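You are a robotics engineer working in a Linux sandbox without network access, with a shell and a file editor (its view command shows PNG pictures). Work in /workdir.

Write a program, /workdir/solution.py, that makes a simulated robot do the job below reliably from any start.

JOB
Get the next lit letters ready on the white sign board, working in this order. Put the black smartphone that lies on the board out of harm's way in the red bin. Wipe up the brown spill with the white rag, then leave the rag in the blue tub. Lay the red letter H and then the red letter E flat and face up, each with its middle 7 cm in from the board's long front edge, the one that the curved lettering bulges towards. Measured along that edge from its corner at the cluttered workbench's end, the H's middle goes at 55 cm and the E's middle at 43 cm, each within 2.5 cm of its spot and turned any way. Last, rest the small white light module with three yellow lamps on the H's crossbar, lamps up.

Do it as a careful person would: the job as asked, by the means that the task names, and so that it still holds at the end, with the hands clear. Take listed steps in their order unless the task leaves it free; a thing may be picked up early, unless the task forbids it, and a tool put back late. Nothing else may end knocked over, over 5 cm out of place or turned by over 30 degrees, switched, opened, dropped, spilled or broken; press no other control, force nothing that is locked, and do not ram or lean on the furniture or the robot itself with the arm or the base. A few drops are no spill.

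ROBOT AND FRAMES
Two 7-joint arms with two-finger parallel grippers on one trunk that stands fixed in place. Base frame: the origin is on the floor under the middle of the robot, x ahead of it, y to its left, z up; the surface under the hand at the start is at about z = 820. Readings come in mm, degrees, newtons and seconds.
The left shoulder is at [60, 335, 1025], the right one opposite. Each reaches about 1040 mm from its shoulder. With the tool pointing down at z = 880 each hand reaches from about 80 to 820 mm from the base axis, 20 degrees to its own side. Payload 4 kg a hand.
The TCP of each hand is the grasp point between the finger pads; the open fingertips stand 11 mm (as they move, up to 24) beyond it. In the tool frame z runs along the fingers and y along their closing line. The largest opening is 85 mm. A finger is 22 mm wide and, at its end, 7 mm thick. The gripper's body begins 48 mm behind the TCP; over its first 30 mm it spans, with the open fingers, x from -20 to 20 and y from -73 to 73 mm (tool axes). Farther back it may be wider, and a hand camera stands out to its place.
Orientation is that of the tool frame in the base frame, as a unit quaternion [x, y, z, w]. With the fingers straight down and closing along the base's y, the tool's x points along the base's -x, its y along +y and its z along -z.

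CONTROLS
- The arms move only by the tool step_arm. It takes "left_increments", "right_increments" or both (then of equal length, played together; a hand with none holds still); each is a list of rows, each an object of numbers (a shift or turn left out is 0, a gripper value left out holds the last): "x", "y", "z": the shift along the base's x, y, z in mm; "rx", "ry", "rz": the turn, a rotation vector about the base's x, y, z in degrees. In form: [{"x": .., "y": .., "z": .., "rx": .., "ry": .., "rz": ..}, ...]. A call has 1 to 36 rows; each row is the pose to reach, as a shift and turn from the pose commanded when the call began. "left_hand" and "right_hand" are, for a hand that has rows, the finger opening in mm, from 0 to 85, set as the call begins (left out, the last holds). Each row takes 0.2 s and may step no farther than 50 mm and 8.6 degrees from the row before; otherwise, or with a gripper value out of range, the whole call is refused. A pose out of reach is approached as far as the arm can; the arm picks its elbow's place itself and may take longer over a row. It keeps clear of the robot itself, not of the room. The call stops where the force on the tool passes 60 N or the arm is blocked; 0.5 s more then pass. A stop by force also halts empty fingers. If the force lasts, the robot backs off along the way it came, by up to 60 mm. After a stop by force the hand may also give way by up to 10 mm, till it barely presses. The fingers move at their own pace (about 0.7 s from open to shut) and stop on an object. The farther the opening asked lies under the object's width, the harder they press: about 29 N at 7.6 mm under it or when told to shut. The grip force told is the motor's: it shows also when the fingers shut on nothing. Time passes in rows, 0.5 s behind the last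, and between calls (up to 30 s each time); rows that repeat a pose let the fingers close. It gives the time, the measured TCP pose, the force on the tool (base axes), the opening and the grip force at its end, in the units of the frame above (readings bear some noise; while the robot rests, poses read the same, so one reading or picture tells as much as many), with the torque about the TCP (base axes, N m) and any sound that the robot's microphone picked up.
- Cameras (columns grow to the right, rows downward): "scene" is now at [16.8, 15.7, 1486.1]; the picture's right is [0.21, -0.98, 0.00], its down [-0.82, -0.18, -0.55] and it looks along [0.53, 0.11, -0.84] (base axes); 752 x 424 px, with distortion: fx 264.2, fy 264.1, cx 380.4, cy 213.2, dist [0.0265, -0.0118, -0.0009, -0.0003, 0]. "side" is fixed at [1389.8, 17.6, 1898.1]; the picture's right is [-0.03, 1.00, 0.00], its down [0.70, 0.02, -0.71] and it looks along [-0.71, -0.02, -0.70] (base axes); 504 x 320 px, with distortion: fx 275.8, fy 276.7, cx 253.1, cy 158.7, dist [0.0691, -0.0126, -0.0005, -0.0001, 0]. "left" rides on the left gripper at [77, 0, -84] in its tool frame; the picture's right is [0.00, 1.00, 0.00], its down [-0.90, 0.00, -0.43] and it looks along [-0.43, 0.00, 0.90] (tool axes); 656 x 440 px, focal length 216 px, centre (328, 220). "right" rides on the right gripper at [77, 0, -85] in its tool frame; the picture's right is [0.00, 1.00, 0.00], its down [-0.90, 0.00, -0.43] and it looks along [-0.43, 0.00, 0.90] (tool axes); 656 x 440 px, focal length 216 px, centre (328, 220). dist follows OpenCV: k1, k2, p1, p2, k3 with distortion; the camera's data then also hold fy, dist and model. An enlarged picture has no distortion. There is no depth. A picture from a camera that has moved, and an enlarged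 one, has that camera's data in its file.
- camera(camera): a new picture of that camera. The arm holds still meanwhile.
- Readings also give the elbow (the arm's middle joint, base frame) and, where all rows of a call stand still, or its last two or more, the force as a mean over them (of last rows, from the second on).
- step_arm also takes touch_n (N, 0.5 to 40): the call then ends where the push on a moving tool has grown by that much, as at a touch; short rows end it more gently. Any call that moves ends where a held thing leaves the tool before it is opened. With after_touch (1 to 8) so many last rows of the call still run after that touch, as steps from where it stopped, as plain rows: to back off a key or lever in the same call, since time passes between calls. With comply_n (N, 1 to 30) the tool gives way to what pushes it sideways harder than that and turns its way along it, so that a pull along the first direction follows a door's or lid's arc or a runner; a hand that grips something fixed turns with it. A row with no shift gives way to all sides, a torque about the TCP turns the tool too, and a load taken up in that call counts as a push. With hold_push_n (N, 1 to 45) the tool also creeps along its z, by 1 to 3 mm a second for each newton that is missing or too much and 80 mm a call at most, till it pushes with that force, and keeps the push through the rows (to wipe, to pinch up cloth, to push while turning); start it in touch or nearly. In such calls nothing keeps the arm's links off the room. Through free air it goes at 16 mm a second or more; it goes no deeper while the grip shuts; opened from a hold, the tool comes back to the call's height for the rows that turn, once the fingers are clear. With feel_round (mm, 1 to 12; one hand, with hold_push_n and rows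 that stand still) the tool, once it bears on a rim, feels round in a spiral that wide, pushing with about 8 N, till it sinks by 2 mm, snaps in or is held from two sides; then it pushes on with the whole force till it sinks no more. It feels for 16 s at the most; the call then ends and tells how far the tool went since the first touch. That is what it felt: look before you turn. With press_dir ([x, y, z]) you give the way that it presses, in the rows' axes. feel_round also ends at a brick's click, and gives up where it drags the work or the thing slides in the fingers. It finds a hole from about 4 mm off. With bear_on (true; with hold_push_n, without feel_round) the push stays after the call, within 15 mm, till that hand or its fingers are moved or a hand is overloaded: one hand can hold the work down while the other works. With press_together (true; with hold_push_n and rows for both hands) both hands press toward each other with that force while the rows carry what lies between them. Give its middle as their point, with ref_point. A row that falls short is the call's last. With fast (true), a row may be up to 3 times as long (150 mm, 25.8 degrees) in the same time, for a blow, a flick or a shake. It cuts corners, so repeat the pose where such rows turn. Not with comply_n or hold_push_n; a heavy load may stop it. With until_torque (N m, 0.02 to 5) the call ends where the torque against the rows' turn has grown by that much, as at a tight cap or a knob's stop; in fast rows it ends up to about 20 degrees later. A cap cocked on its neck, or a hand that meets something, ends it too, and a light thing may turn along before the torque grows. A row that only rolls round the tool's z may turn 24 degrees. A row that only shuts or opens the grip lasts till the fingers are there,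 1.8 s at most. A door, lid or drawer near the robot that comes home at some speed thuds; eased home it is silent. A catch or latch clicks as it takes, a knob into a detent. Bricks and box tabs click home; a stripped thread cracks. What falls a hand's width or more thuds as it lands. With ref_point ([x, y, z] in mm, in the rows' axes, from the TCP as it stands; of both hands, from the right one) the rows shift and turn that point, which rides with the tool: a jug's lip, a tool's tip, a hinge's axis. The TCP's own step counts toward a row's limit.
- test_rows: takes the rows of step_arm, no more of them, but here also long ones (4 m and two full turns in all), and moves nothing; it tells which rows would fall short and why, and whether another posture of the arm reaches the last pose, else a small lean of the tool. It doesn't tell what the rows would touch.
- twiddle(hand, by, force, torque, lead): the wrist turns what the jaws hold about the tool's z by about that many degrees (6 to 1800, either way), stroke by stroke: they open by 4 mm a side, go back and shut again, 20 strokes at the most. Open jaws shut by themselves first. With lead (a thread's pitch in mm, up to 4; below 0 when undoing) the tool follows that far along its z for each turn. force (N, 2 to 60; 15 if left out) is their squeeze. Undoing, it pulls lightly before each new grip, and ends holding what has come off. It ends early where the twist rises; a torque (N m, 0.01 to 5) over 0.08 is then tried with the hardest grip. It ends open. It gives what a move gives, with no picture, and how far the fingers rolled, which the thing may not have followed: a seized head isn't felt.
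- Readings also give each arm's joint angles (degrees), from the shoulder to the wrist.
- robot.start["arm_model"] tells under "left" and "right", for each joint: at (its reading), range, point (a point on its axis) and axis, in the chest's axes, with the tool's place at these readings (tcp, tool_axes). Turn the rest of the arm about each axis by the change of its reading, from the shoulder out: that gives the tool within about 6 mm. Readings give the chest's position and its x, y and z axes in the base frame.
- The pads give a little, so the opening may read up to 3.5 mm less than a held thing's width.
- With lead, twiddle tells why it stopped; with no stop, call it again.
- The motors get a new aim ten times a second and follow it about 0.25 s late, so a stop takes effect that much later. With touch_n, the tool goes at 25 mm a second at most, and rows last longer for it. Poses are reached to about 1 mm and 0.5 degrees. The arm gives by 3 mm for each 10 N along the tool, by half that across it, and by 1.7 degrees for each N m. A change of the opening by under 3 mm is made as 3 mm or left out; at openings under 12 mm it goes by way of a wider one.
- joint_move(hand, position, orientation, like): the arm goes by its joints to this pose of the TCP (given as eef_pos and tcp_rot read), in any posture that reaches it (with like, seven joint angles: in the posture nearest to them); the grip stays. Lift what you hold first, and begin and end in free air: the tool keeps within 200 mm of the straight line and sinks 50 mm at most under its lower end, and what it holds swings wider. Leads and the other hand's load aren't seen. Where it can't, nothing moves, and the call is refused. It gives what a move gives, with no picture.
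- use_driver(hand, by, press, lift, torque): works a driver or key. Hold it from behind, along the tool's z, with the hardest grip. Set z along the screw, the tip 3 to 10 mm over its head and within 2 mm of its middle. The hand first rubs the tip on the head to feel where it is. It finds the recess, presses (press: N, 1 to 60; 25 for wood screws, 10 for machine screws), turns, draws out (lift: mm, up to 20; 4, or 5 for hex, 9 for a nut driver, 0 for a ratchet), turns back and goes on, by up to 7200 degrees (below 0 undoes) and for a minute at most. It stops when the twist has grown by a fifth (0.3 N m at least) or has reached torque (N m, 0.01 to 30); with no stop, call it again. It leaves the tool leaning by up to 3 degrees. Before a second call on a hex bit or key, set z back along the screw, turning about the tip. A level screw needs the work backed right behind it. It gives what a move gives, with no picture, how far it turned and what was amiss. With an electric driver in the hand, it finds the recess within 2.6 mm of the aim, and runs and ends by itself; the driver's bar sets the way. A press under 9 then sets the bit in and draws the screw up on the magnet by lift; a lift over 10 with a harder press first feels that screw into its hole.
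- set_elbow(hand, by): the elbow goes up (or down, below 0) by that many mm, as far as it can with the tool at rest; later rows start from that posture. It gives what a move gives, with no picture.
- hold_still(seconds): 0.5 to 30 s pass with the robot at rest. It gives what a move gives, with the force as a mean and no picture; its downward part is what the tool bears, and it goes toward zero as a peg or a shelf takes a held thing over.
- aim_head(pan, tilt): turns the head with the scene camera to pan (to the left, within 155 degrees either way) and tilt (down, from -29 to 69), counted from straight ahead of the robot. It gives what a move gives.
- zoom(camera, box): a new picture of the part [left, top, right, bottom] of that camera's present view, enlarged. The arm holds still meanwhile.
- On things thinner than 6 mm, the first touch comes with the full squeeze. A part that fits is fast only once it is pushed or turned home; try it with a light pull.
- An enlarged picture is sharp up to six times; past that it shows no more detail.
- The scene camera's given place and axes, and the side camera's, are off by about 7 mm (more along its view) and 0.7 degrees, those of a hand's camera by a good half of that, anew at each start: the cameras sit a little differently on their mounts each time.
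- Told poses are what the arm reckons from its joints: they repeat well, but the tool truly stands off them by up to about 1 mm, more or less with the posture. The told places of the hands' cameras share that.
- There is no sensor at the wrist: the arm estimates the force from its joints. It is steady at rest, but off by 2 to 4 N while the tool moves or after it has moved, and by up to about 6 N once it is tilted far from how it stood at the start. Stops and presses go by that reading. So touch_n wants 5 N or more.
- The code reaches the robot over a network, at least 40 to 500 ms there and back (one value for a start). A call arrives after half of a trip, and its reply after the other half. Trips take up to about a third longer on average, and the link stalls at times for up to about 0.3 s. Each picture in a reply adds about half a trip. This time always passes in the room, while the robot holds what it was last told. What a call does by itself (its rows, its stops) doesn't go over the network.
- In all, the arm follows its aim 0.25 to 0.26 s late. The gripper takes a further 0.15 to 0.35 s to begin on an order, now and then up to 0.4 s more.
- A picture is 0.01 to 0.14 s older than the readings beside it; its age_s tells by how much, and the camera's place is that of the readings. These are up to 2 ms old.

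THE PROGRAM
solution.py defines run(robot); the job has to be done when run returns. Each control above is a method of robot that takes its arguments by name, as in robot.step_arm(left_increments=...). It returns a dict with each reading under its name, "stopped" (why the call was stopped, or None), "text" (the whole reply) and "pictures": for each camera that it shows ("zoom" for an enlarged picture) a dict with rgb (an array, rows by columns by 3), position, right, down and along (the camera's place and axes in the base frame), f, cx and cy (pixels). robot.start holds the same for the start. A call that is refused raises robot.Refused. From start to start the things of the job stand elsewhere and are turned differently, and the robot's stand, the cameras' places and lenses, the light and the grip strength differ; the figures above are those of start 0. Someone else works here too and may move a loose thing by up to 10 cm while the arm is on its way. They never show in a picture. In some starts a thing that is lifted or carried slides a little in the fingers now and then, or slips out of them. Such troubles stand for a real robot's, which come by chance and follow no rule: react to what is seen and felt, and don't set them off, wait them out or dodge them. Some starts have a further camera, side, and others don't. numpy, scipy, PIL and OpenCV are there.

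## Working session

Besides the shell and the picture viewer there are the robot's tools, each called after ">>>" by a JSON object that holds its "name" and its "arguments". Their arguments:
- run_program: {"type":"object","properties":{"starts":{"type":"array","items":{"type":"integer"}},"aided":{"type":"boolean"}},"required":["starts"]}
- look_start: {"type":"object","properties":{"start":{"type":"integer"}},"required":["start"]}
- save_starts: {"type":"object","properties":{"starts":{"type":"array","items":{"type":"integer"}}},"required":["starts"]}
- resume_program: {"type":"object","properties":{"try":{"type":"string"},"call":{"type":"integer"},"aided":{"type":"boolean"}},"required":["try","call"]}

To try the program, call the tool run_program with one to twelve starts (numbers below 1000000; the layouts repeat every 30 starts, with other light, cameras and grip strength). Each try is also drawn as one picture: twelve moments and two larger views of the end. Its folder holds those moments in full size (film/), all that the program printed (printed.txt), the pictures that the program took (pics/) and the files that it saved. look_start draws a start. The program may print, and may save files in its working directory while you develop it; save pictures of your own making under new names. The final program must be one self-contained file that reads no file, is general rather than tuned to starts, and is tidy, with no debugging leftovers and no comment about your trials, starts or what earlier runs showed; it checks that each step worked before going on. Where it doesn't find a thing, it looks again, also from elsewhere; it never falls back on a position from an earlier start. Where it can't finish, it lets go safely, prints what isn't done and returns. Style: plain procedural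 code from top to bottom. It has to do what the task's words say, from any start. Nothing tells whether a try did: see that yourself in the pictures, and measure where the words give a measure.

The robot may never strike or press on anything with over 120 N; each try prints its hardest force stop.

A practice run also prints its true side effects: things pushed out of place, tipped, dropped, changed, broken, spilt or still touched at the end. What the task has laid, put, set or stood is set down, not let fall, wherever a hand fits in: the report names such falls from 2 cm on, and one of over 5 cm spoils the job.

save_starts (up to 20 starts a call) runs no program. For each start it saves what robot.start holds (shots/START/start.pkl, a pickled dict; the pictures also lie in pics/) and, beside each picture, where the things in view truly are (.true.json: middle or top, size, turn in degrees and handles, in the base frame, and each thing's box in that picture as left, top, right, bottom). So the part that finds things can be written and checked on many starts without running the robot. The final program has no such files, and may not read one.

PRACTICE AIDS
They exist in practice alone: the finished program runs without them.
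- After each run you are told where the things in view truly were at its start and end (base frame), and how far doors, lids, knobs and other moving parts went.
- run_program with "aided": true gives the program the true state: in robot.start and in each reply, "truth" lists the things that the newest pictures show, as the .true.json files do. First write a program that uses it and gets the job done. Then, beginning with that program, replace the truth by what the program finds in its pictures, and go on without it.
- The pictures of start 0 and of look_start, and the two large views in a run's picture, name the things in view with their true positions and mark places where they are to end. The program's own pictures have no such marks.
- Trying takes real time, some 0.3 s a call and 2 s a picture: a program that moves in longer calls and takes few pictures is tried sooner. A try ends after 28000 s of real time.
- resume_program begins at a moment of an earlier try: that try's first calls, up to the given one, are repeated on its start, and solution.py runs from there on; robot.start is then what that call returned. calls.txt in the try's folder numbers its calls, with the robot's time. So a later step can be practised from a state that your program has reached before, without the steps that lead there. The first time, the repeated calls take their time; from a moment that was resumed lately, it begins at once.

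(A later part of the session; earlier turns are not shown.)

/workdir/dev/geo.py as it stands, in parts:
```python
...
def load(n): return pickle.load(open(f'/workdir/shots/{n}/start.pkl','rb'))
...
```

View /workdir/start0/pics/000_scene.png

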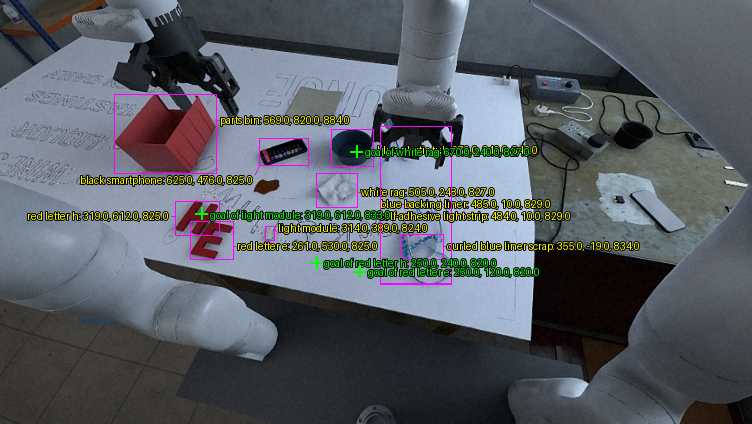

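```bash
cd /workdir && cat dev/summ.py && python3 dev/summ.py 2>/dev/null || (cd dev && python3 summ.py); ls runs/005_start14 runs/005_start14/pics | head -70; ls pics
```

```text
import pickle, json, glob, sys, numpy as np
from PIL import Image
for n in sorted(int(p.split('/')[1]) for p in glob.glob('shots/*')):
    s=pickle.load(open(f'shots/{n}/start.pkl','rb'))
    th={}
    for f in glob.glob(f'shots/{n}/pics/*.true.json'):
        for t in json.load(open(f))['things']: th[t['name']]=t
    print(n, s['left_eef_pos'], s['right_eef_pos'], s['head pan, tilt'], list(s['pictures']))
    for k in sorted(th):
        t=th[k]
        print('    ',k, t.get('centre',t.get('top')), t.get('size'), t.get('yaw'), t.get('tilt'), t.get('foot_top_z',t.get('top_z')))
0 [370.3, 397.9, 1186.3] [374.9, 23.0, 1136.0] [12.2, 56.9] ['scene', 'right', 'left', 'side']
     black smartphone [625.0, 476.0, 825.0] [74.0, 154.0, 10.0] 41.0 0 [820.0, 829.0]
     blue backing liner [485.0, 10.0, 829.0] None None None 850.0
     blue plastic tub [670.0, 240.0, 843.0] [140.0, 136.0, 47.0] -90.0 0 [820.0, 867.0]
     curled blue liner scrap [355.0, -19.0, 834.0] None None None 852.0
     light module [314.0, 389.0, 824.0] [44.0, 15.0, 5.0] -167.0 3 [820.0, 827.0]
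     parts bin [569.0, 820.0, 884.0] [150.0, 235.0, 125.0] 100.0 0 [821.0, 946.0]
     red letter e [261.0, 530.0, 825.0] [65.0, 100.0, 10.0] -90.0 0 [820.0, 830.0]
     red letter h [319.0, 612.0, 825.0] [70.0, 100.0, 10.0] -90.0 0 [820.0, 830.0]
     self-adhesive light strip [484.0, 10.0, 829.0] None None None 849.0
     sign board [590.0, 300.0, 820.0] [1200.0, 780.0] -90.0 None None
     white rag [505.0, 248.0, 827.0] None None None 846.0
1 [449.0, 470.4, 1136.2] [375.9, 4.9, 1136.1] [14.2, 58.7] ['scene', 'right', 'left', 'side']
     black smartphone [642.0, 385.0, 825.0] [74.0, 154.0, 10.0] 86.0 0 [820.0, 829.0]
     blue backing liner [485.0, 10.0, 829.0] None None None 850.0
     blue plastic tub [670.0, 240.0, 843.0] [140.0, 136.0, 47.0] -90.0 0 [820.0, 867.0]
     curled blue liner scrap [355.0, -19.0, 834.0] None None None 852.0
     light module [331.0, 581.0, 822.0] [44.0, 15.0, 5.0] -5.0 0 [820.0, 825.0]
     parts bin [682.0, 753.0, 882.0] [150.0, 235.0, 125.0] 128.0 0 [820.0, 945.0]
     red letter e [237.0, 381.0, 825.0] [65.0, 100.0, 10.0] -90.0 0 [820.0, 830.0]
     red letter h [272.0, 676.0, 825.0] [70.0, 100.0, 10.0] -90.0 0 [820.0, 830.0]
     self-adhesive light strip [484.0, 10.0, 829.0] None None None 849.0
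     sign board [590.0, 300.0, 820.0] [1200.0, 780.0] -90.0 None None
     white rag [505.0, 248.0, 827.0] None None None 846.0
2 [330.4, 431.2, 1208.4] [370.1, 69.6, 1136.1] [12.4, 49.8] ['scene', 'right', 'left', 'side']
     black smartphone [699.0, 496.0, 825.0] [74.0, 154.0, 10.0] -118.0 0 [820.0, 829.0]
     blue backing liner [535.0, 60.0, 829.0] None None None 850.0
     blue plastic tub [728.0, 342.0, 843.0] [140.0, 136.0, 47.0] 90.0 0 [820.0, 867.0]
     curled blue liner scrap [405.0, 31.0, 834.0] None None None 852.0
     light module [557.0, 382.0, 822.0] [44.0, 15.0, 5.0] -55.0 0 [820.0, 825.0]
     parts bin [637.0, 738.0, 882.0] [150.0, 235.0, 125.0] 130.0 0 [820.0, 945.0]
     red letter e [298.0, 468.0, 825.0] [65.0, 100.0, 10.0] -90.0 0 [820.0, 830.0]
     red letter h [319.0, 645.0, 825.0] [70.0, 100.0, 10.0] -90.0 0 [820.0, 830.0]
     self-adhesive light strip [534.0, 60.0, 829.0] None None None 849.0
     sign board [640.0, 350.0, 820.0] [1200.0, 780.0] -90.0 None None
     white rag [555.0, 298.0, 827.0] None None None 846.0
3 [368.8, 507.1, 1136.0] [375.9, 6.2, 1225.0] [12.1, 59.6] ['scene', 'right', 'left', 'side']
     black smartphone [702.0, 438.0, 825.0] [74.0, 154.0, 10.0] 34.0 0 [820.0, 829.0]
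     blue backing liner [485.0, 10.0, 829.0] None None None 850.0
     blue plastic tub [670.0, 240.0, 843.0] [140.0, 136.0, 47.0] -90.0 0 [820.0, 867.0]
     curled blue liner scrap [355.0, -19.0, 834.0] None None None 852.0
     light module [319.0, 490.0, 822.0] [44.0, 15.0, 5.0] 118.0 0 [820.0, 825.0]
     parts bin [628.0, 725.0, 882.0] [150.0, 235.0, 125.0] -38.0 0 [820.0, 945.0]
     red letter e [226.0, 428.0, 825.0] [65.0, 100.0, 10.0] -90.0 0 [820.0, 830.0]
     red letter h [280.0, 671.0, 825.0] [70.0, 100.0, 10.0] -90.0 0 [820.0, 830.0]
     self-adhesive light strip [484.0, 10.0, 829.0] None None None 849.0
     sign board [590.0, 300.0, 820.0] [1200.0, 780.0] -90.0 None None
     white rag [505.0, 248.0, 827.0] None None None 846.0
4 [305.2, 449.7, 1135.9] [375.3, 31.4, 1136.1] [15.1, 55.1] ['scene', 'right', 'left', 'side']
     black smartphone [697.0, 455.0, 825.0] [74.0, 154.0, 10.0] -111.0 0 [820.0, 829.0]
     blue backing liner [485.0, 60.0, 829.0] None None None 850.0
     blue plastic tub [656.0, 286.0, 843.0] [140.0, 136.0, 47.0] -173.0 0 [820.0, 867.0]
     curled blue liner scrap [355.0, 31.0, 834.0] None None None 852.0
     light module [391.0, 222.0, 822.0] [44.0, 15.0, 5.0] -38.0 0 [820.0, 825.0]
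     parts bin [511.0, 724.0, 883.0] [150.0, 235.0, 125.0] -136.0 0 [820.0, 947.0]
     red letter e [240.0, 571.0, 825.0] [65.0, 100.0, 10.0] -90.0 0 [820.0, 830.0]
     red letter h [267.0, 843.0, 825.0] [70.0, 100.0, 10.0] -90.0 0 [820.0, 830.0]
     self-adhesive light strip [484.0, 60.0, 829.0] None None None 849.0
     sign board [590.0, 350.0, 820.0] [1200.0, 780.0] -90.0 None None
     white rag [505.0, 298.0, 827.0] None None None 846.0
5 [378.3, 390.0, 1189.9] [374.2, 41.3, 1136.6] [9.9, 55.5] ['scene', 'right', 'left', 'side']
     black smartphone [680.0, 368.0, 825.0] [74.0, 154.0, 10.0] -153.0 0 [820.0, 829.0]
     blue backing liner [485.0, -90.0, 829.0] None None None 850.0
     blue plastic tub [670.0, 140.0, 843.0] [140.0, 136.0, 47.0] -90.0 0 [820.0, 867.0]
     curled blue liner scrap [355.0, -119.0, 834.0] None None None 852.0
     light module [238.0, 273.0, 822.0] [44.0, 15.0, 5.0] 96.0 0 [820.0, 825.0]
     parts bin [698.0, 730.0, 883.0] [150.0, 235.0, 125.0] -44.0 0 [820.0, 947.0]
     red letter e [251.0, 424.0, 825.0] [65.0, 100.0, 10.0] -90.0 0 [820.0, 830.0]
     red letter h [279.0, 505.0, 825.0] [70.0, 100.0, 10.0] -90.0 0 [820.0, 830.0]
     self-adhesive light strip [484.0, -90.0, 829.0] None None None 849.0
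     sign board [590.0, 200.0, 820.0] [1200.0, 780.0] -90.0 None None
     white rag [505.0, 148.0, 827.0] None None None 846.0
6 [297.9, 454.5, 1197.3] [370.0, 66.0, 1135.9] [10.8, 53.9] ['scene', 'right', 'left', 'side']
     black smartphone [681.0, 372.0, 825.0] [74.0, 154.0, 10.0] -13.0 0 [820.0, 829.0]
     blue backing liner [485.0, -40.0, 829.0] None None None 850.0
     blue plastic tub [670.0, 190.0, 843.0] [140.0, 136.0, 47.0] -90.0 0 [820.0, 867.0]
     curled blue liner scrap [355.0, -69.0, 834.0] None None None 852.0
     light module [335.0, 534.0, 822.0] [44.0, 15.0, 5.0] 91.0 0 [820.0, 825.0]
     parts bin [602.0, 655.0, 882.0] [150.0, 235.0, 125.0] -11.0 0 [820.0, 945.0]
     red letter e [253.0, 432.0, 825.0] [65.0, 100.0, 10.0] -90.0 0 [820.0, 830.0]
     red letter h [292.0, 679.0, 825.0] [70.0, 100.0, 10.0] -90.0 0 [820.0, 830.0]
     self-adhesive light strip [484.0, -40.0, 829.0] None None None 849.0
     sign board [590.0, 250.0, 820.0] [1200.0, 780.0] -90.0 None None
     white rag [505.0, 198.0, 827.0] None None None 846.0
7 [370.0, 505.7, 1136.2] [376.1, 12.9, 1136.1] [9.3, 55.6] ['scene', 'right', 'left', 'side']
     black smartphone [623.0, 336.0, 825.0] [74.0, 154.0, 10.0] -114.0 0 [820.0, 829.0]
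     blue backing liner [485.0, -90.0, 829.0] None None None 850.0
     blue plastic tub [678.0, 163.0, 843.0] [140.0, 136.0, 47.0] 100.0 0 [820.0, 867.0]
     curled blue liner scrap [355.0, -119.0, 834.0] None None None 852.0
     light module [412.0, 304.0, 822.0] [44.0, 15.0, 5.0] 73.0 0 [820.0, 825.0]
     parts bin [639.0, 766.0, 884.0] [150.0, 235.0, 125.0] 150.0 1 [820.0, 947.0]
     red letter e [224.0, 427.0, 825.0] [65.0, 100.0, 10.0] -90.0 0 [820.0, 830.0]
     red letter h [241.0, 632.0, 825.0] [70.0, 100.0, 10.0] -90.0 0 [820.0, 830.0]
     self-adhesive light strip [484.0, -90.0, 829.0] None None None 849.0
     sign board [590.0, 200.0, 820.0] [1200.0, 780.0] -90.0 None None
     white rag [505.0, 148.0, 827.0] None None None 846.0
8 [336.3, 426.7, 1188.6] [376.2, 11.8, 1228.5] [14.2, 54.4] ['scene', 'right', 'left', 'side']
     black smartphone [649.0, 462.0, 825.0] [74.0, 154.0, 10.0] -88.0 0 [820.0, 829.0]
     blue backing liner [485.0, 10.0, 829.0] None None None 850.0
     blue plastic tub [674.0, 309.0, 843.0] [140.0, 136.0, 47.0] 39.0 0 [820.0, 867.0]
     curled blue liner scrap [355.0, -19.0, 834.0] None None None 852.0
     light module [423.0, 359.0, 822.0] [44.0, 15.0, 5.0] 61.0 0 [820.0, 825.0]
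     parts bin [682.0, 745.0, 882.0] [150.0, 235.0, 125.0] 154.0 0 [820.0, 945.0]
     red letter e [259.0, 431.0, 826.0] [65.0, 100.0, 10.0] -90.0 1 [820.0, 831.0]
     red letter h [278.0, 708.0, 825.0] [70.0, 100.0, 10.0] -90.0 0 [820.0, 830.0]
     self-adhesive light strip [484.0, 10.0, 829.0] None None None 849.0
     sign board [590.0, 300.0, 820.0] [1200.0, 780.0] -90.0 None None
     white rag [505.0, 248.0, 827.0] None None None 846.0
9 [349.9, 415.6, 1187.9] [375.8, 15.0, 1224.2] [8.6, 54.2] ['scene', 'right', 'left', 'side']
     black smartphone [648.0, 576.0, 825.0] [74.0, 154.0, 10.0] 102.0 0 [820.0, 829.0]
     blue backing liner [485.0, 60.0, 829.0] None None None 850.0
     blue plastic tub [670.0, 290.0, 843.0] [140.0, 136.0, 47.0] -90.0 0 [820.0, 867.0]
     curled blue liner scrap [355.0, 31.0, 834.0] None None None 852.0
     light module [272.0, 548.0, 822.0] [44.0, 15.0, 5.0] -29.0 0 [820.0, 825.0]
     parts bin [696.0, 845.0, 883.0] [150.0, 235.0, 125.0] -22.0 0 [820.0, 947.0]
     red letter e [221.0, 414.0, 825.0] [65.0, 100.0, 10.0] -90.0 0 [820.0, 830.0]
     red letter h [243.0, 647.0, 825.0] [70.0, 100.0, 10.0] -90.0 0 [820.0, 830.0]
     self-adhesive light strip [484.0, 60.0, 829.0] None None None 849.0
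     sign board [590.0, 350.0, 820.0] [1200.0, 780.0] -90.0 None None
     white rag [505.0, 298.0, 827.0] None None None 846.0
10 [372.6, 504.1, 1136.1] [455.2, 63.6, 1136.2] [15.5, 52.4] ['scene', 'right', 'left', 'side']
     black smartphone [660.0, 557.0, 825.0] [74.0, 154.0, 10.0] 120.0 0 [820.0, 829.0]
     blue backing liner [485.0, 10.0, 829.0] None None None 850.0
     blue plastic tub [644.0, 319.0, 843.0] [140.0, 136.0, 47.0] 96.0 0 [820.0, 867.0]
     curled blue liner scrap [355.0, -19.0, 834.0] None None None 852.0
     light module [201.0, 454.0, 822.0] [44.0, 15.0, 5.0] -44.0 0 [820.0, 825.0]
     parts bin [877.0, 750.0, 882.0] [150.0, 235.0, 125.0] -20.0 0 [820.0, 945.0]
     red letter e [250.0, 526.0, 825.0] [65.0, 100.0, 10.0] -90.0 0 [820.0, 830.0]
     red letter h [276.0, 733.0, 825.0] [70.0, 100.0, 10.0] -90.0 0 [820.0, 830.0]
     self-adhesive light strip [484.0, 10.0, 829.0] None None None 849.0
     sign board [590.0, 300.0, 820.0] [1200.0, 780.0] -90.0 None None
     white rag [505.0, 248.0, 827.0] None None None 846.0
11 [362.5, 405.0, 1187.3] [374.3, 38.2, 1135.9] [12.1, 58.1] ['scene', 'right', 'left', 'side']
     black smartphone [642.0, 477.0, 825.0] [74.0, 154.0, 10.0] -112.0 0 [820.0, 829.0]
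     blue backing liner [435.0, -40.0, 829.0] None None None 850.0
     blue plastic tub [610.0, 194.0, 843.0] [140.0, 136.0, 47.0] 11.0 0 [820.0, 867.0]
     curled blue liner scrap [305.0, -69.0, 834.0] None None None 852.0
     light module [349.0, 365.0, 822.0] [44.0, 15.0, 5.0] 121.0 0 [820.0, 825.0]
     parts bin [637.0, 752.0, 883.0] [150.0, 235.0, 125.0] -64.0 0 [820.0, 947.0]
     red letter e [203.0, 454.0, 825.0] [65.0, 100.0, 10.0] -90.0 0 [820.0, 830.0]
     red letter h [240.0, 732.0, 825.0] [70.0, 100.0, 10.0] -90.0 0 [820.0, 830.0]
     self-adhesive light strip [434.0, -40.0, 829.0] None None None 849.0
     sign board [540.0, 250.0, 820.0] [1200.0, 780.0] -90.0 None None
     white rag [455.0, 198.0, 827.0] None None None 846.0
12 [415.8, 469.0, 1136.2] [455.5, 59.7, 1136.3] [10.5, 54.4] ['scene', 'right', 'left', 'side']
     black smartphone [664.0, 565.0, 825.0] [74.0, 154.0, 10.0] 177.0 0 [820.0, 829.0]
     blue backing liner [485.0, 60.0, 829.0] None None None 850.0
     blue plastic tub [704.0, 353.0, 843.0] [140.0, 136.0, 47.0] 12.0 0 [820.0, 867.0]
     curled blue liner scrap [355.0, 31.0, 834.0] None None None 852.0
     light module [584.0, 439.0, 822.0] [44.0, 15.0, 5.0] -153.0 0 [820.0, 825.0]
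     parts bin [477.0, 719.0, 884.0] [150.0, 235.0, 125.0] 75.0 1 [820.0, 947.0]
     red letter e [220.0, 672.0, 825.0] [65.0, 100.0, 10.0] -90.0 0 [820.0, 830.0]
     red letter h [260.0, 756.0, 825.0] [70.0, 100.0, 10.0] -90.0 0 [820.0, 830.0]
     self-adhesive light strip [484.0, 60.0, 829.0] None None None 849.0
     sign board [590.0, 350.0, 820.0] [1200.0, 780.0] -90.0 None None
     white rag [505.0, 298.0, 827.0] None None None 846.0
13 [364.9, 402.8, 1171.8] [457.0, 49.9, 1160.3] [12.7, 54.5] ['scene', 'right', 'left', 'side']
     black smartphone [665.0, 470.0, 825.0] [74.0, 154.0, 10.0] 4.0 0 [820.0, 829.0]
     blue backing liner [485.0, 60.0, 829.0] None None None 850.0
     blue plastic tub [670.0, 290.0, 843.0] [140.0, 136.0, 47.0] -90.0 0 [820.0, 867.0]
     curled blue liner scrap [355.0, 31.0, 834.0] None None None 852.0
     light module [318.0, 618.0, 822.0] [44.0, 15.0, 5.0] -9.0 0 [820.0, 825.0]
     parts bin [557.0, 792.0, 883.0] [150.0, 235.0, 125.0] -164.0 0 [820.0, 947.0]
     red letter e [229.0, 566.0, 825.0] [65.0, 100.0, 10.0] -90.0 0 [820.0, 830.0]
     red letter h [279.0, 753.0, 825.0] [70.0, 100.0, 10.0] -90.0 0 [820.0, 830.0]
     self-adhesive light strip [484.0, 60.0, 829.0] None None None 849.0
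     sign board [590.0, 350.0, 820.0] [1200.0, 780.0] -90.0 None None
     white rag [505.0, 298.0, 827.0] None None None 846.0
14 [309.7, 446.6, 1223.5] [370.8, 64.2, 1135.8] [10.8, 53.1] ['scene', 'right', 'left', 'side']
     black smartphone [621.0, 427.0, 825.0] [74.0, 154.0, 10.0] -73.0 0 [820.0, 829.0]
     blue backing liner [485.0, -40.0, 829.0] None None None 850.0
     blue plastic tub [661.0, 193.0, 843.0] [140.0, 136.0, 47.0] 96.0 0 [820.0, 867.0]
     curled blue liner scrap [355.0, -69.0, 834.0] None None None 852.0
     light module [426.0, 273.0, 822.0] [44.0, 15.0, 5.0] 172.0 0 [820.0, 825.0]
     parts bin [525.0, 614.0, 883.0] [150.0, 235.0, 125.0] -105.0 0 [820.0, 947.0]
     red letter e [242.0, 497.0, 825.0] [65.0, 100.0, 10.0] -90.0 0 [820.0, 830.0]
     red letter h [297.0, 640.0, 825.0] [70.0, 100.0, 10.0] -90.0 0 [820.0, 830.0]
     self-adhesive light strip [484.0, -40.0, 829.0] None None None 849.0
     sign board [590.0, 250.0, 820.0] [1200.0, 780.0] -90.0 None None
     white rag [505.0, 198.0, 827.0] None None None 846.0
15 [313.9, 207.1, 1238.5] [457.5, -43.4, 1157.7] [9.1, 44.7] ['scene', 'right', 'left', 'side']
     black smartphone [717.0, 274.0, 825.0] [74.0, 154.0, 10.0] -120.0 0 [820.0, 829.0]
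     blue backing liner [535.0, -140.0, 829.0] None None None 850.0
     blue plastic tub [732.0, 74.0, 843.0] [140.0, 136.0, 47.0] -173.0 0 [820.0, 867.0]
     curled blue liner scrap [405.0, -169.0, 834.0] None None None 852.0
     light module [241.0, 177.0, 822.0] [44.0, 15.0, 5.0] -116.0 0 [820.0, 825.0]
     parts bin [937.0, 580.0, 882.0] [150.0, 235.0, 125.0] 111.0 0 [820.0, 945.0]
     red letter e [288.0, 256.0, 825.0] [65.0, 100.0, 10.0] -90.0 0 [820.0, 830.0]
     red letter h [347.0, 514.0, 825.0] [70.0, 100.0, 10.0] -90.0 0 [820.0, 830.0]
     self-adhesive light strip [534.0, -140.0, 829.0] None None None 849.0
     sign board [640.0, 150.0, 820.0] [1200.0, 780.0] -90.0 None None
     white rag [555.0, 98.0, 827.0] None None None 846.0
16 [318.7, 440.3, 1172.1] [375.6, 31.4, 1135.8] [8.6, 49.5] ['scene', 'right', 'left', 'side']
     black smartphone [613.0, 315.0, 825.0] [74.0, 154.0, 10.0] 102.0 0 [820.0, 829.0]
     blue backing liner [485.0, -90.0, 829.0] None None None 850.0
     blue plastic tub [666.0, 154.0, 843.0] [140.0, 136.0, 47.0] 98.0 0 [820.0, 867.0]
     curled blue liner scrap [355.0, -119.0, 834.0] None None None 852.0
     light module [499.0, 462.0, 822.0] [44.0, 15.0, 5.0] 142.0 0 [820.0, 825.0]
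     parts bin [657.0, 695.0, 882.0] [150.0, 235.0, 125.0] 96.0 0 [820.0, 945.0]
     red letter e [256.0, 307.0, 826.0] [65.0, 100.0, 10.0] -90.0 1 [820.0, 831.0]
     red letter h [280.0, 567.0, 825.0] [70.0, 100.0, 10.0] -90.0 0 [820.0, 830.0]
     self-adhesive light strip [484.0, -90.0, 829.0] None None None 849.0
     sign board [590.0, 200.0, 820.0] [1200.0, 780.0] -90.0 None None
     white rag [505.0, 148.0, 827.0] None None None 846.0
17 [360.7, 406.8, 1209.8] [376.0, -18.9, 1240.3] [6.7, 57.2] ['scene', 'right', 'left', 'side']
     black smartphone [474.0, 452.0, 825.0] [74.0, 154.0, 10.0] 70.0 0 [820.0, 829.0]
     blue backing liner [435.0, -140.0, 829.0] None None None 850.0
     blue plastic tub [620.0, 90.0, 843.0] [140.0, 136.0, 47.0] -90.0 0 [820.0, 867.0]
     curled blue liner scrap [305.0, -169.0, 834.0] None None None 852.0
     light module [298.0, 234.0, 822.0] [44.0, 15.0, 5.0] -49.0 0 [820.0, 825.0]
     parts bin [801.0, 643.0, 883.0] [150.0, 235.0, 125.0] -106.0 0 [820.0, 946.0]
     red letter e [199.0, 206.0, 826.0] [65.0, 100.0, 10.0] -90.0 1 [820.0, 831.0]
     red letter h [249.0, 357.0, 826.0] [70.0, 100.0, 10.0] -90.0 1 [820.0, 831.0]
     self-adhesive light strip [434.0, -140.0, 829.0] None None None 849.0
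     sign board [540.0, 150.0, 820.0] [1200.0, 780.0] -90.0 None None
     white rag [455.0, 98.0, 827.0] None None None 846.0
18 [371.1, 505.3, 1135.9] [370.3, 64.7, 1166.9] [8.4, 49.6] ['scene', 'right', 'left', 'side']
     black smartphone [670.0, 344.0, 825.0] [74.0, 154.0, 10.0] 23.0 0 [820.0, 829.0]
     blue backing liner [485.0, -90.0, 829.0] None None None 850.0
     blue plastic tub [670.0, 140.0, 843.0] [140.0, 136.0, 47.0] -90.0 0 [820.0, 867.0]
     curled blue liner scrap [355.0, -119.0, 834.0] None None None 852.0
     light module [381.0, 497.0, 823.0] [44.0, 15.0, 5.0] -158.0 2 [820.0, 827.0]
     parts bin [758.0, 695.0, 883.0] [150.0, 235.0, 125.0] -166.0 0 [820.0, 947.0]
     red letter e [244.0, 415.0, 825.0] [65.0, 100.0, 10.0] -90.0 0 [820.0, 830.0]
     red letter h [297.0, 661.0, 825.0] [70.0, 100.0, 10.0] -90.0 0 [820.0, 830.0]
     self-adhesive light strip [484.0, -90.0, 829.0] None None None 849.0
     sign board [590.0, 200.0, 820.0] [1200.0, 780.0] -90.0 None None
     white rag [505.0, 148.0, 827.0] None None None 846.0
19 [417.4, 419.5, 1136.3] [375.5, 17.9, 1174.3] [8.6, 53.8] ['scene', 'right', 'left', 'side']
     black smartphone [734.0, 317.0, 825.0] [74.0, 154.0, 10.0] -176.0 0 [820.0, 829.0]
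     blue backing liner [485.0, -90.0, 829.0] None None None 850.0
     blue plastic tub [655.0, 137.0, 843.0] [140.0, 136.0, 47.0] -79.0 0 [820.0, 867.0]
     curled blue liner scrap [355.0, -119.0, 834.0] None None None 852.0
     light module [390.0, 164.0, 822.0] [44.0, 15.0, 5.0] -176.0 0 [820.0, 825.0]
     parts bin [736.0, 665.0, 883.0] [150.0, 235.0, 125.0] 160.0 0 [820.0, 946.0]
     red letter e [262.0, 448.0, 825.0] [65.0, 100.0, 10.0] -90.0 0 [820.0, 830.0]
     red letter h [278.0, 560.0, 825.0] [70.0, 100.0, 10.0] -90.0 0 [820.0, 830.0]
     self-adhesive light strip [484.0, -90.0, 829.0] None None None 849.0
     sign board [590.0, 200.0, 820.0] [1200.0, 780.0] -90.0 None None
     white rag [505.0, 148.0, 827.0] None None None 846.0
20 [299.0, 453.7, 1184.8] [370.2, 66.9, 1135.6] [14.5, 56.4] ['scene', 'right', 'left', 'side']
     black smartphone [596.0, 499.0, 825.0] [74.0, 154.0, 10.0] 105.0 0 [820.0, 829.0]
     blue backing liner [435.0, 10.0, 829.0] None None None 850.0
     blue plastic tub [643.0, 348.0, 843.0] [140.0, 136.0, 47.0] 4.0 0 [820.0, 867.0]
     curled blue liner scrap [305.0, -19.0, 834.0] None None None 852.0
     light module [328.0, 497.0, 823.0] [44.0, 15.0, 5.0] 148.0 2 [820.0, 826.0]
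     parts bin [650.0, 681.0, 882.0] [150.0, 235.0, 125.0] -77.0 0 [820.0, 945.0]
     red letter e [192.0, 556.0, 825.0] [65.0, 100.0, 10.0] -90.0 0 [820.0, 830.0]
     red letter h [244.0, 705.0, 825.0] [70.0, 100.0, 10.0] -90.0 0 [820.0, 830.0]
     self-adhesive light strip [434.0, 10.0, 829.0] None None None 849.0
     sign board [540.0, 300.0, 820.0] [1200.0, 780.0] -90.0 None None
     white rag [455.0, 248.0, 827.0] None None None 846.0
21 [351.3, 414.5, 1204.6] [374.6, 35.7, 1136.9] [7.9, 57.4] ['scene', 'right', 'left', 'side']
     black smartphone [704.0, 307.0, 825.0] [74.0, 154.0, 10.0] 124.0 0 [820.0, 829.0]
     blue backing liner [485.0, -90.0, 829.0] None None None 850.0
     blue plastic tub [670.0, 140.0, 843.0] [140.0, 136.0, 47.0] -90.0 0 [820.0, 867.0]
     curled blue liner scrap [355.0, -119.0, 834.0] None None None 852.0
     light module [493.0, 284.0, 822.0] [44.0, 15.0, 5.0] -54.0 0 [820.0, 825.0]
     parts bin [818.0, 665.0, 883.0] [150.0, 235.0, 125.0] 147.0 0 [820.0, 946.0]
     red letter e [253.0, 393.0, 825.0] [65.0, 100.0, 10.0] -90.0 0 [820.0, 830.0]
     red letter h [295.0, 607.0, 825.0] [70.0, 100.0, 10.0] -90.0 0 [820.0, 830.0]
     self-adhesive light strip [484.0, -90.0, 829.0] None None None 849.0
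     sign board [590.0, 200.0, 820.0] [1200.0, 780.0] -90.0 None None
     white rag [505.0, 148.0, 827.0] None None None 846.0
22 [315.0, 335.4, 1208.9] [375.8, 17.8, 1234.4] [13.6, 48.9] ['scene', 'right', 'left', 'side']
     black smartphone [714.0, 441.0, 825.0] [74.0, 154.0, 10.0] 108.0 0 [820.0, 829.0]
     blue backing liner [535.0, 10.0, 829.0] None None None 850.0
     blue plastic tub [702.0, 256.0, 843.0] [140.0, 136.0, 47.0] 82.0 0 [820.0, 867.0]
     curled blue liner scrap [405.0, -19.0, 834.0] None None None 852.0
     light module [461.0, 394.0, 822.0] [44.0, 15.0, 5.0] -27.0 0 [820.0, 825.0]
     parts bin [902.0, 791.0, 883.0] [150.0, 235.0, 125.0] 140.0 0 [820.0, 947.0]
     red letter e [272.0, 473.0, 825.0] [65.0, 100.0, 10.0] -90.0 0 [820.0, 830.0]
     red letter h [310.0, 711.0, 825.0] [70.0, 100.0, 10.0] -90.0 0 [820.0, 830.0]
     self-adhesive light strip [534.0, 10.0, 829.0] None None None 849.0
     sign board [640.0, 300.0, 820.0] [1200.0, 780.0] -90.0 None None
     white rag [555.0, 248.0, 827.0] None None None 846.0
23 [261.9, 378.1, 1234.6] [370.6, 63.5, 1136.1] [9.6, 54.9] ['scene', 'right', 'left', 'side']
     black smartphone [623.0, 398.0, 825.0] [74.0, 154.0, 10.0] 89.0 0 [820.0, 829.0]
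     blue backing liner [485.0, -90.0, 829.0] None None None 850.0
     blue plastic tub [698.0, 209.0, 843.0] [140.0, 136.0, 47.0] -156.0 0 [820.0, 867.0]
     curled blue liner scrap [355.0, -119.0, 834.0] None None None 852.0
     light module [368.0, 471.0, 823.0] [44.0, 15.0, 5.0] 40.0 3 [820.0, 826.0]
     parts bin [769.0, 659.0, 883.0] [150.0, 235.0, 125.0] -46.0 1 [820.0, 946.0]
     red letter e [265.0, 454.0, 825.0] [65.0, 100.0, 10.0] -90.0 0 [820.0, 830.0]
     red letter h [283.0, 577.0, 825.0] [70.0, 100.0, 10.0] -90.0 0 [820.0, 830.0]
     self-adhesive light strip [484.0, -90.0, 829.0] None None None 849.0
     sign board [590.0, 200.0, 820.0] [1200.0, 780.0] -90.0 None None
     white rag [505.0, 148.0, 827.0] None None None 846.0
24 [315.3, 334.7, 1203.6] [369.6, 71.7, 1136.0] [15.5, 59.6] ['scene', 'right', 'left', 'side']
     black smartphone [623.0, 483.0, 825.0] [74.0, 154.0, 10.0] -86.0 0 [820.0, 829.0]
     blue backing liner [485.0, 10.0, 829.0] None None None 850.0
     blue plastic tub [670.0, 240.0, 843.0] [140.0, 136.0, 47.0] -90.0 0 [820.0, 867.0]
     curled blue liner scrap [355.0, -19.0, 834.0] None None None 852.0
     light module [385.0, 309.0, 822.0] [44.0, 15.0, 5.0] -82.0 0 [820.0, 825.0]
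     parts bin [498.0, 727.0, 884.0] [150.0, 235.0, 125.0] 90.0 0 [821.0, 946.0]
     red letter e [229.0, 383.0, 825.0] [65.0, 100.0, 10.0] -90.0 0 [820.0, 830.0]
     red letter h [259.0, 541.0, 825.0] [70.0, 100.0, 10.0] -90.0 0 [820.0, 830.0]
     self-adhesive light strip [484.0, 10.0, 829.0] None None None 849.0
     sign board [590.0, 300.0, 820.0] [1200.0, 780.0] -90.0 None None
     white rag [505.0, 248.0, 827.0] None None None 846.0
25 [300.2, 347.3, 1226.8] [370.1, 67.7, 1136.3] [14.9, 56.2] ['scene', 'right', 'left', 'side']
     black smartphone [685.0, 390.0, 825.0] [74.0, 154.0, 10.0] 88.0 0 [820.0, 829.0]
     blue backing liner [485.0, 10.0, 829.0] None None None 850.0
     blue plastic tub [670.0, 240.0, 843.0] [140.0, 136.0, 47.0] -90.0 0 [820.0, 867.0]
     curled blue liner scrap [355.0, -19.0, 834.0] None None None 852.0
     light module [295.0, 579.0, 822.0] [44.0, 15.0, 5.0] 114.0 0 [820.0, 825.0]
     parts bin [777.0, 665.0, 882.0] [150.0, 235.0, 125.0] 86.0 0 [820.0, 945.0]
     red letter e [261.0, 511.0, 825.0] [65.0, 100.0, 10.0] -90.0 0 [820.0, 830.0]
     red letter h [282.0, 744.0, 825.0] [70.0, 100.0, 10.0] -90.0 0 [820.0, 830.0]
     self-adhesive light strip [484.0, 10.0, 829.0] None None None 849.0
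     sign board [590.0, 300.0, 820.0] [1200.0, 780.0] -90.0 None None
     white rag [505.0, 248.0, 827.0] None None None 846.0
26 [364.2, 532.9, 1166.7] [455.8, 60.7, 1136.6] [15.0, 56.0] ['scene', 'right', 'left', 'side']
     black smartphone [695.0, 494.0, 825.0] [74.0, 154.0, 10.0] 26.0 0 [820.0, 829.0]
     blue backing liner [485.0, 10.0, 829.0] None None None 850.0
     blue plastic tub [670.0, 240.0, 843.0] [140.0, 136.0, 47.0] -90.0 0 [820.0, 867.0]
     curled blue liner scrap [355.0, -19.0, 834.0] None None None 852.0
     light module [292.0, 370.0, 823.0] [44.0, 15.0, 5.0] -94.0 5 [820.0, 826.0]
     parts bin [594.0, 785.0, 883.0] [150.0, 235.0, 125.0] -145.0 0 [820.0, 947.0]
     red letter e [258.0, 509.0, 825.0] [65.0, 100.0, 10.0] -90.0 0 [820.0, 830.0]
     red letter h [316.0, 620.0, 825.0] [70.0, 100.0, 10.0] -90.0 0 [820.0, 830.0]
     self-adhesive light strip [484.0, 10.0, 829.0] None None None 849.0
     sign board [590.0, 300.0, 820.0] [1200.0, 780.0] -90.0 None None
     white rag [505.0, 248.0, 827.0] None None None 846.0
27 [378.4, 530.2, 1136.0] [375.8, 13.0, 1136.1] [11.4, 50.3] ['scene', 'right', 'left', 'side']
     black smartphone [658.0, 430.0, 825.0] [74.0, 154.0, 10.0] -146.0 0 [820.0, 829.0]
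     blue backing liner [485.0, -90.0, 829.0] None None None 850.0
     blue plastic tub [677.0, 200.0, 843.0] [140.0, 136.0, 47.0] 134.0 0 [820.0, 867.0]
     curled blue liner scrap [355.0, -119.0, 834.0] None None None 852.0
     light module [335.0, 256.0, 822.0] [44.0, 15.0, 5.0] 47.0 0 [820.0, 825.0]
     parts bin [689.0, 723.0, 883.0] [150.0, 235.0, 125.0] -163.0 0 [820.0, 947.0]
     red letter e [238.0, 455.0, 825.0] [65.0, 100.0, 10.0] -90.0 0 [820.0, 830.0]
     red letter h [291.0, 579.0, 825.0] [70.0, 100.0, 10.0] -90.0 0 [820.0, 830.0]
     self-adhesive light strip [484.0, -90.0, 829.0] None None None 849.0
     sign board [590.0, 200.0, 820.0] [1200.0, 780.0] -90.0 None None
     white rag [505.0, 148.0, 827.0] None None None 846.0
28 [370.4, 505.7, 1135.9] [375.8, 14.5, 1176.1] [15.3, 53.3] ['scene', 'right', 'left', 'side']
     black smartphone [719.0, 445.0, 825.0] [74.0, 154.0, 10.0] -166.0 0 [820.0, 829.0]
     blue backing liner [535.0, 10.0, 829.0] None None None 850.0
     blue plastic tub [720.0, 240.0, 843.0] [140.0, 136.0, 47.0] -90.0 0 [820.0, 867.0]
     curled blue liner scrap [405.0, -19.0, 834.0] None None None 852.0
     light module [460.0, 207.0, 822.0] [44.0, 15.0, 5.0] -61.0 0 [820.0, 825.0]
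     parts bin [657.0, 718.0, 883.0] [150.0, 235.0, 125.0] 48.0 0 [820.0, 946.0]
     red letter e [311.0, 383.0, 826.0] [65.0, 100.0, 10.0] -90.0 1 [820.0, 831.0]
     red letter h [347.0, 563.0, 825.0] [70.0, 100.0, 10.0] -90.0 0 [820.0, 830.0]
     self-adhesive light strip [534.0, 10.0, 829.0] None None None 849.0
     sign board [640.0, 300.0, 820.0] [1200.0, 780.0] -90.0 None None
     white rag [555.0, 248.0, 827.0] None None None 846.0
29 [355.8, 410.7, 1203.2] [375.9, 10.0, 1178.6] [10.0, 55.6] ['scene', 'right', 'left', 'side']
     black smartphone [642.0, 509.0, 825.0] [74.0, 154.0, 10.0] 84.0 0 [820.0, 829.0]
     blue backing liner [485.0, 60.0, 829.0] None None None 850.0
     blue plastic tub [670.0, 290.0, 843.0] [140.0, 136.0, 47.0] -90.0 0 [820.0, 867.0]
     curled blue liner scrap [355.0, 31.0, 834.0] None None None 852.0
     light module [218.0, 407.0, 822.0] [44.0, 15.0, 5.0] -134.0 0 [820.0, 825.0]
     parts bin [671.0, 876.0, 883.0] [150.0, 235.0, 125.0] 173.0 0 [820.0, 947.0]
     red letter e [221.0, 512.0, 825.0] [65.0, 100.0, 10.0] -90.0 0 [820.0, 830.0]
     red letter h [263.0, 620.0, 825.0] [70.0, 100.0, 10.0] -90.0 0 [820.0, 830.0]
     self-adhesive light strip [484.0, 60.0, 829.0] None None None 849.0
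     sign board [590.0, 350.0, 820.0] [1200.0, 780.0] -90.0 None None
     white rag [505.0, 298.0, 827.0] None None None 846.0
runs/005_start14:
calls.txt
film
film.png
pics
printed.txt
shots14.pkl
solution.py

runs/005_start14/pics:
000_left.json
000_left.png
000_right.json
000_right.png
000_scene.json
000_scene.png
000_side.json
000_side.png
003_left.json
003_left.png
006_left.json
006_left.png
008_left.json
008_left.png
011_left.json
011_left.png
015_left.json
015_left.png
017_left.json
017_left.png
020_left.json
020_left.png
023_left.json
023_left.png
028_left.json
028_left.png
033_left.json
033_left.png
034_zoom.json
034_zoom.png
040_right.json
040_right.png
041_zoom.json
041_zoom.png
045_right.json
045_right.png
046_zoom.json
046_zoom.png
048_right.json
048_right.png
```

```bash
cd /workdir && sed -n '/^def run/,$p' runs/008_start134/solution.py; for s in 134 104; do echo == $s; cut -c1-200 runs/008_start$s/printed.txt | head -50; done
```

```text
def run(robot):
    keep(robot.start)
    th=tr(robot)
    r=move(robot,[330,-330,1150],h='right')
    p=np.array(th['black smartphone']['centre']); y=th['black smartphone']['yaw']+90
    g=p-3*unit(y)
    move(robot,[500,400,1050],down(y))
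    move(robot,[g[0],g[1],870],down(y))
    move(robot,[g[0],g[1],835.5],down(y),step=5); 
    ph(grip(robot,0,n=6))
    ph(move(robot,[g[0],g[1],850],down(y),step=3))
    ph(move(robot,[g[0],g[1],900],down(y),step=15))
    ph(move(robot,[g[0],g[1],1000],down(y),step=15))
    for k in range(2):
        ph(move(robot,[400,200,1000],down(y),step=25))
        ph(move(robot,[400,200,900],down(y),step=15))
        ph(move(robot,[500,300,950],down(y-60),step=25))
        ph(move(robot,[500,300,1000],down(y,30),step=25))
        ph(move(robot,[g[0],g[1],1000],down(y),step=25))
    ph(move(robot,[g[0],g[1],860],down(y),step=15))
    ph(move(robot,[g[0],g[1],830],down(y),step=3,touch_n=6))
    ph(grip(robot,85,n=6))
== 134
 13.3 [618. 426. 835.] rel [ 3.2  0.2 10.3] -73.0 0 74.0 42.0
 14.9 [618. 426. 850.] rel [ 2.7 -0.2 10.3] -73.0 0 74.0 42.5
 16.3 [618. 426. 900.] rel [ 2.7  0.2 10.4] -73.0 0 74.0 42.5
 18.4 [ 618.  426. 1000.] rel [ 2.8  0.  10.8] -73.0 0 74.0 42.4
 21.6 [ 400.  200. 1000.] rel [ 3.   0.3 10.4] -73.0 0 74.0 42.8
 23.6 [400. 200. 900.] rel [ 2.7 -0.5 10.7] -73.0 0 74.0 42.5
 25.8 [500. 300. 950.] rel [ 2.8 -0.3 10.8] -133.0 0 74.0 42.6
 28.2 [ 501.  300. 1000.] rel [ 2.6  0.2 10.8] -73.0 30 74.0 42.3
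 30.1 [ 618.  426. 1000.] rel [ 2.5 -0.1 10.8] -73.0 0 74.0 42.6
 33.3 [ 399.  200. 1000.] rel [ 2.8 -0.2 18.1] -73.0 2 74.0 42.0
 35.3 [400. 199. 900.] rel [ 2.2  0.  17.6] -73.0 2 74.0 41.4
 37.6 [500. 301. 950.] rel [ 2.5  0.1 17.8] -133.0 1 74.0 41.6
MOVE [ 500  300 1000] stopped in row 6 (left hand): the held thing left the tool; the commanded pose is now the measured one
 39.5 [500. 300. 982.] rel [-11.4 123.3 150.2] 59.0 177 23.6 0.0
 41.6 [618. 426. 999.] rel [-154.2  205.5  171. ] 60.0 177 0.0 32.8
 44.2 [618. 426. 860.] rel [-154.6  205.4   30.6] 60.0 177 0.0 33.0
MOVE [618. 426. 830.] stopped in row 8 (left hand): the force on the tool changed by as much as was asked; the commanded pose now lies on the row's line, as far along as the tool got
 46.4 [618. 426. 844.] rel [-154.4  205.6   14.5] 60.0 177 0.0 33.2
 49.2 [618. 426. 844.] rel [-154.5  205.5   14.7] 60.0 177 85.2 0.1
== 104
 15.0 [618. 426. 837.] rel [ 3.2 -0.7 11.8] -73.0 0 73.8 21.9
 16.6 [619. 426. 850.] rel [ 2.4 -0.2 12.3] -73.0 0 73.8 21.7
 18.0 [618. 425. 900.] rel [ 3.3 -0.7 12.1] -73.0 0 73.8 21.4
 19.9 [ 618.  426. 1000.] rel [ 2.7 -0.1 12.2] -73.0 0 73.8 21.5
 23.1 [ 400.  200. 1000.] rel [ 2.5  0.2 11.9] -73.0 0 73.8 22.2
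 25.1 [400. 200. 900.] rel [ 3. -0. 12.] -73.0 0 73.8 21.9
 27.2 [500. 301. 950.] rel [ 2.9 -0.6 12.2] -133.0 0 73.8 21.8
 29.7 [ 500.  300. 1000.] rel [ 2.9 -0.5 11.4] -73.0 30 73.8 21.3
 31.7 [ 618.  426. 1000.] rel [ 2.9 -0.2 11.6] -73.0 0 73.8 21.5
 35.0 [ 400.  200. 1000.] rel [ 3.   0.1 12.4] -73.0 0 73.8 21.9
 36.9 [400. 200. 900.] rel [ 3.  -0.3 11.7] -73.0 0 73.8 22.3
 39.1 [501. 301. 950.] rel [ 2.8 -0.5 12.2] -133.0 0 73.8 21.9
 41.5 [ 500.  300. 1000.] rel [ 3.4 -0.6 11.7] -73.0 30 73.8 21.6
 43.4 [ 619.  426. 1000.] rel [ 2.6 -0.4 12.4] -73.0 0 73.8 21.8
 46.0 [618. 426. 860.] rel [ 3.3 -0.6 12.1] -73.0 0 73.8 22.5
MOVE [618. 426. 830.] stopped in row 10 (left hand): the force on the tool changed by as much as was asked; the commanded pose now lies on the row's line, as far along as the tool got
 48.6 [618. 426. 837.] rel [ 3.2 -0.6 11.9] -73.0 0 73.8 21.8
 50.8 [618. 426. 837.] rel [ 3.2 -0.7 12. ] -73.0 0 85.0 0.0
```

```bash
cd /workdir && python3 - <<'E'
import pickle,numpy as np
for n in range(30):
    s=pickle.load(open(f'shots/{n}/start.pkl','rb'))
    p=s['left_eef_pos']; az=np.degrees(np.arctan2(p[1]-335,p[0]-60))
    print(n,round(180-az),s['left_joint angles'][6],s['left_joint angles'][2],s['right_joint angles'][6],end=' | ')
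print(); print(s['arm_model']['left']); print(s['pictures']['left'].keys(), s.keys())
E
```

```text
0 169 -167.3 10.4 132.8 | 1 161 -153.5 27.5 134.0 | 2 160 -159.3 2.8 128.3 | 3 151 -146.9 26.3 133.6 | 4 155 -150.8 -18.9 132.2 | 5 170 -167.8 33.7 131.1 | 6 153 -147.8 -28.1 128.5 | 7 151 -148.0 20.0 135.0 | 8 162 -160.3 0.3 134.7 | 9 164 -163.3 0.3 134.4 | 10 152 -147.6 25.2 135.5 | 11 167 -165.8 2.5 130.6 | 12 159 -147.8 52.8 135.7 | 13 167 -166.3 3.4 137.4 | 14 156 -154.8 1.9 128.7 | 15 207 154.2 4.3 142.5 | 16 158 -154.1 -22.2 131.3 | 17 167 -165.4 12.5 135.4 | 18 151 -147.2 25.9 131.6 | 19 167 -152.3 68.4 132.4 | 20 154 -148.4 -25.0 128.3 | 21 165 -163.8 12.2 131.9 | 22 180 -169.1 -39.2 134.3 | 23 168 -155.2 -22.6 128.5 | 24 180 -164.4 -48.5 128.5 | 25 177 -158.9 -45.9 128.6 | 26 147 -141.3 32.9 135.5 | 27 148 -143.2 26.8 135.0 | 28 151 -146.8 28.6 132.1 | 29 166 -164.6 13.2 132.4 | 
{'at': [-2.23, -0.39, 13.17, 78.05, 0.12, 102.37, -164.6], 'range': [[-175.0, 175.0], [-126.0, 126.0], [-175.0, 175.0], [2.0, 145.0], [-175.0, 175.0], [-117.0, 117.0], [-175.0, 175.0]], 'point': [[60.0, 330.0, -128.4], [59.8, 335.4, 0.0], [58.1, 341.7, 210.4], [58.4, 335.5, 420.8], [256.4, 383.5, 465.3], [356.2, 410.8, 487.9], [356.1, 410.7, 320.4]], 'axis': [[0.0, 0.0, -1.0], [-0.039, 0.9992, 0.0], [-0.0068, -0.0003, 1.0], [-0.2656, 0.9641, -0.0015], [0.9418, 0.2598, 0.2134], [-0.266, 0.964, 0.0005], [-0.001, 0.0002, -1.0]], 'slides': [False, False, False, False, False, False, False], 'tcp': [355.9, 410.7, 178.4], 'tool_axes': [[-1.0, -0.0004, 0.001], [-0.0004, 1.0, 0.0002], [-0.001, 0.0002, -1.0]]}
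dict_keys(['position', 'right', 'down', 'along', 'f', 'cx', 'cy', 'age_s', 'rgb']) dict_keys(['stopped', 'text', 'clock', 'left_eef_pos', 'left_tcp_rot', 'left_contact_force', 'left_torque', 'left_opening', 'left_grasp_force', 'left_joint angles', 'left_elbow', 'right_eef_pos', 'right_tcp_rot', 'right_contact_force', 'right_torque', 'right_opening', 'right_grasp_force', 'right_joint angles', 'right_elbow', 'chest position', 'chest axes', 'head pan, tilt', 'pictures', 'arm_model'])
```

```bash
mkdir -p /workdir/dev/parts && cd /workdir/dev && cat > parts/motion0.py <<'E'
import numpy as np, cv2, pickle, time
from scipy.spatial.transform import Rotation
SHOULDER = np.array([60.0, 335.0, 1025.0])
WRIST = 309.5
REACH = (250.0, 729.0)
world = {}

def unit(a):
    return np.array([np.cos(np.radians(a)), np.sin(np.radians(a))])

def wrap(a, period=360):
    return (a + period / 2) % period - period / 2

def bearing(xy):
    return np.degrees(np.arctan2(xy[1] - SHOULDER[1], xy[0] - SHOULDER[0]))

def attitude(pose):
    return Rotation.from_euler("ZYX", [pose[3], -pose[4], 180 + pose[5]], degrees=True)

def tool_pose():
    now = world["now"]
    yaw, pitch, roll = Rotation.from_quat(now["left_tcp_rot"]).as_euler("ZYX", degrees=True)
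    return np.array([*now["left_eef_pos"], yaw, -pitch, wrap(roll - 180)])

def to_polar(pose, twist_near=0.0):
    az = bearing(pose)
    twist = twist_near + wrap(pose[3] - az - twist_near)
    return np.array([np.hypot(*(pose[:2] - SHOULDER[:2])), az, pose[2], twist, pose[4], pose[5]])

def from_polar(q):
    return np.array([*(SHOULDER[:2] + q[0] * unit(q[1])), q[2], q[3] + q[1], q[4], q[5]])

def stretch(pose):
    return np.linalg.norm(pose[:3] - WRIST * attitude(pose).as_matrix()[:, 2] - SHOULDER)

def send(robot, poses, **options):
    """Play tool poses as rows, in as few calls as the limits allow; False if the arm was stopped."""
    while poses:
        base = tool_pose()
        rows = []
        for pose in poses[:36]:
            turn = (attitude(pose) * attitude(base).inv()).as_rotvec(degrees=True)
            if np.linalg.norm(turn) > 165:
                break
            rows.append(dict(zip(("x", "y", "z", "rx", "ry", "rz"), map(float, [*(pose[:3] - base[:3]), *turn]))))
        poses = poses[len(rows):]
        world["now"] = robot.step_arm(left_increments=rows, **options)
        if world["now"]["stopped"] or "out of reach" in world["now"]["text"]:
            print("STOP", np.round(base), np.round(pose), world["now"]["text"][-300:])
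            return False
    return True

def travel(robot, *goals, step=40.0, **options):
    here = to_polar(tool_pose(), -world["now"]["left_joint angles"][6])
    poses = []
    for goal in goals:
        there = to_polar(np.r_[goal, 0, 0][:6])
        d = there - here
        length = np.linalg.norm([d[0], np.radians(d[1]) * max(here[0], there[0]), d[2]])
        turn = np.linalg.norm([d[1] + d[3], d[4], d[5]])
        n = int(max(length / step, turn / 7.5)) + 1
        poses += [from_polar(here + d * (i + 1) / n) for i in range(n)]
        here = there
    return send(robot, poses, **options)

def park_right(robot, goal):
    d = np.array(goal, float) - world["now"]["right_eef_pos"]
    n = int(np.linalg.norm(d) / 45) + 1
    world["now"] = robot.step_arm(right_increments=[dict(zip("xyz", map(float, d * (i + 1) / n))) for i in range(n)])

def shot(robot, tag, box=None):
    r = robot.camera(camera="left") if box is None else robot.zoom(camera="left", box=box)
    p = dict(list(r["pictures"].values())[0])
    p.update(tag=tag, pose=tool_pose(), opening=world["now"]["left_opening"], truth=r.get("truth"), joints=world["now"]["left_joint angles"])
    world.setdefault("shots", []).append(p)
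E
cat parts/motion0.py > ../solution.py && cat >> ../solution.py <<'E'

def run(robot):
    world.clear(); world["now"]=robot.start
    p=dict(robot.start["pictures"]["left"]); p.update(tag="start",pose=tool_pose(),opening=85,truth=robot.start["truth"]); world["shots"]=[p]
    park_right(robot,[380,-100,1180]); park_right(robot,[400,-560,1200])
    for k,v in enumerate([(420,560,1130,90,10),(480,480,1180,20,28),(420,330,1050,0,0),(340,60,1150,-90,15)]):
        travel(robot,v); shot(robot,"v%d"%k); print(world["now"]["clock"],np.round(tool_pose(),1),world["now"]["left_joint angles"])
    pickle.dump(world["shots"],open("shots.pkl","wb"))
E
```

```text
(no output)
```

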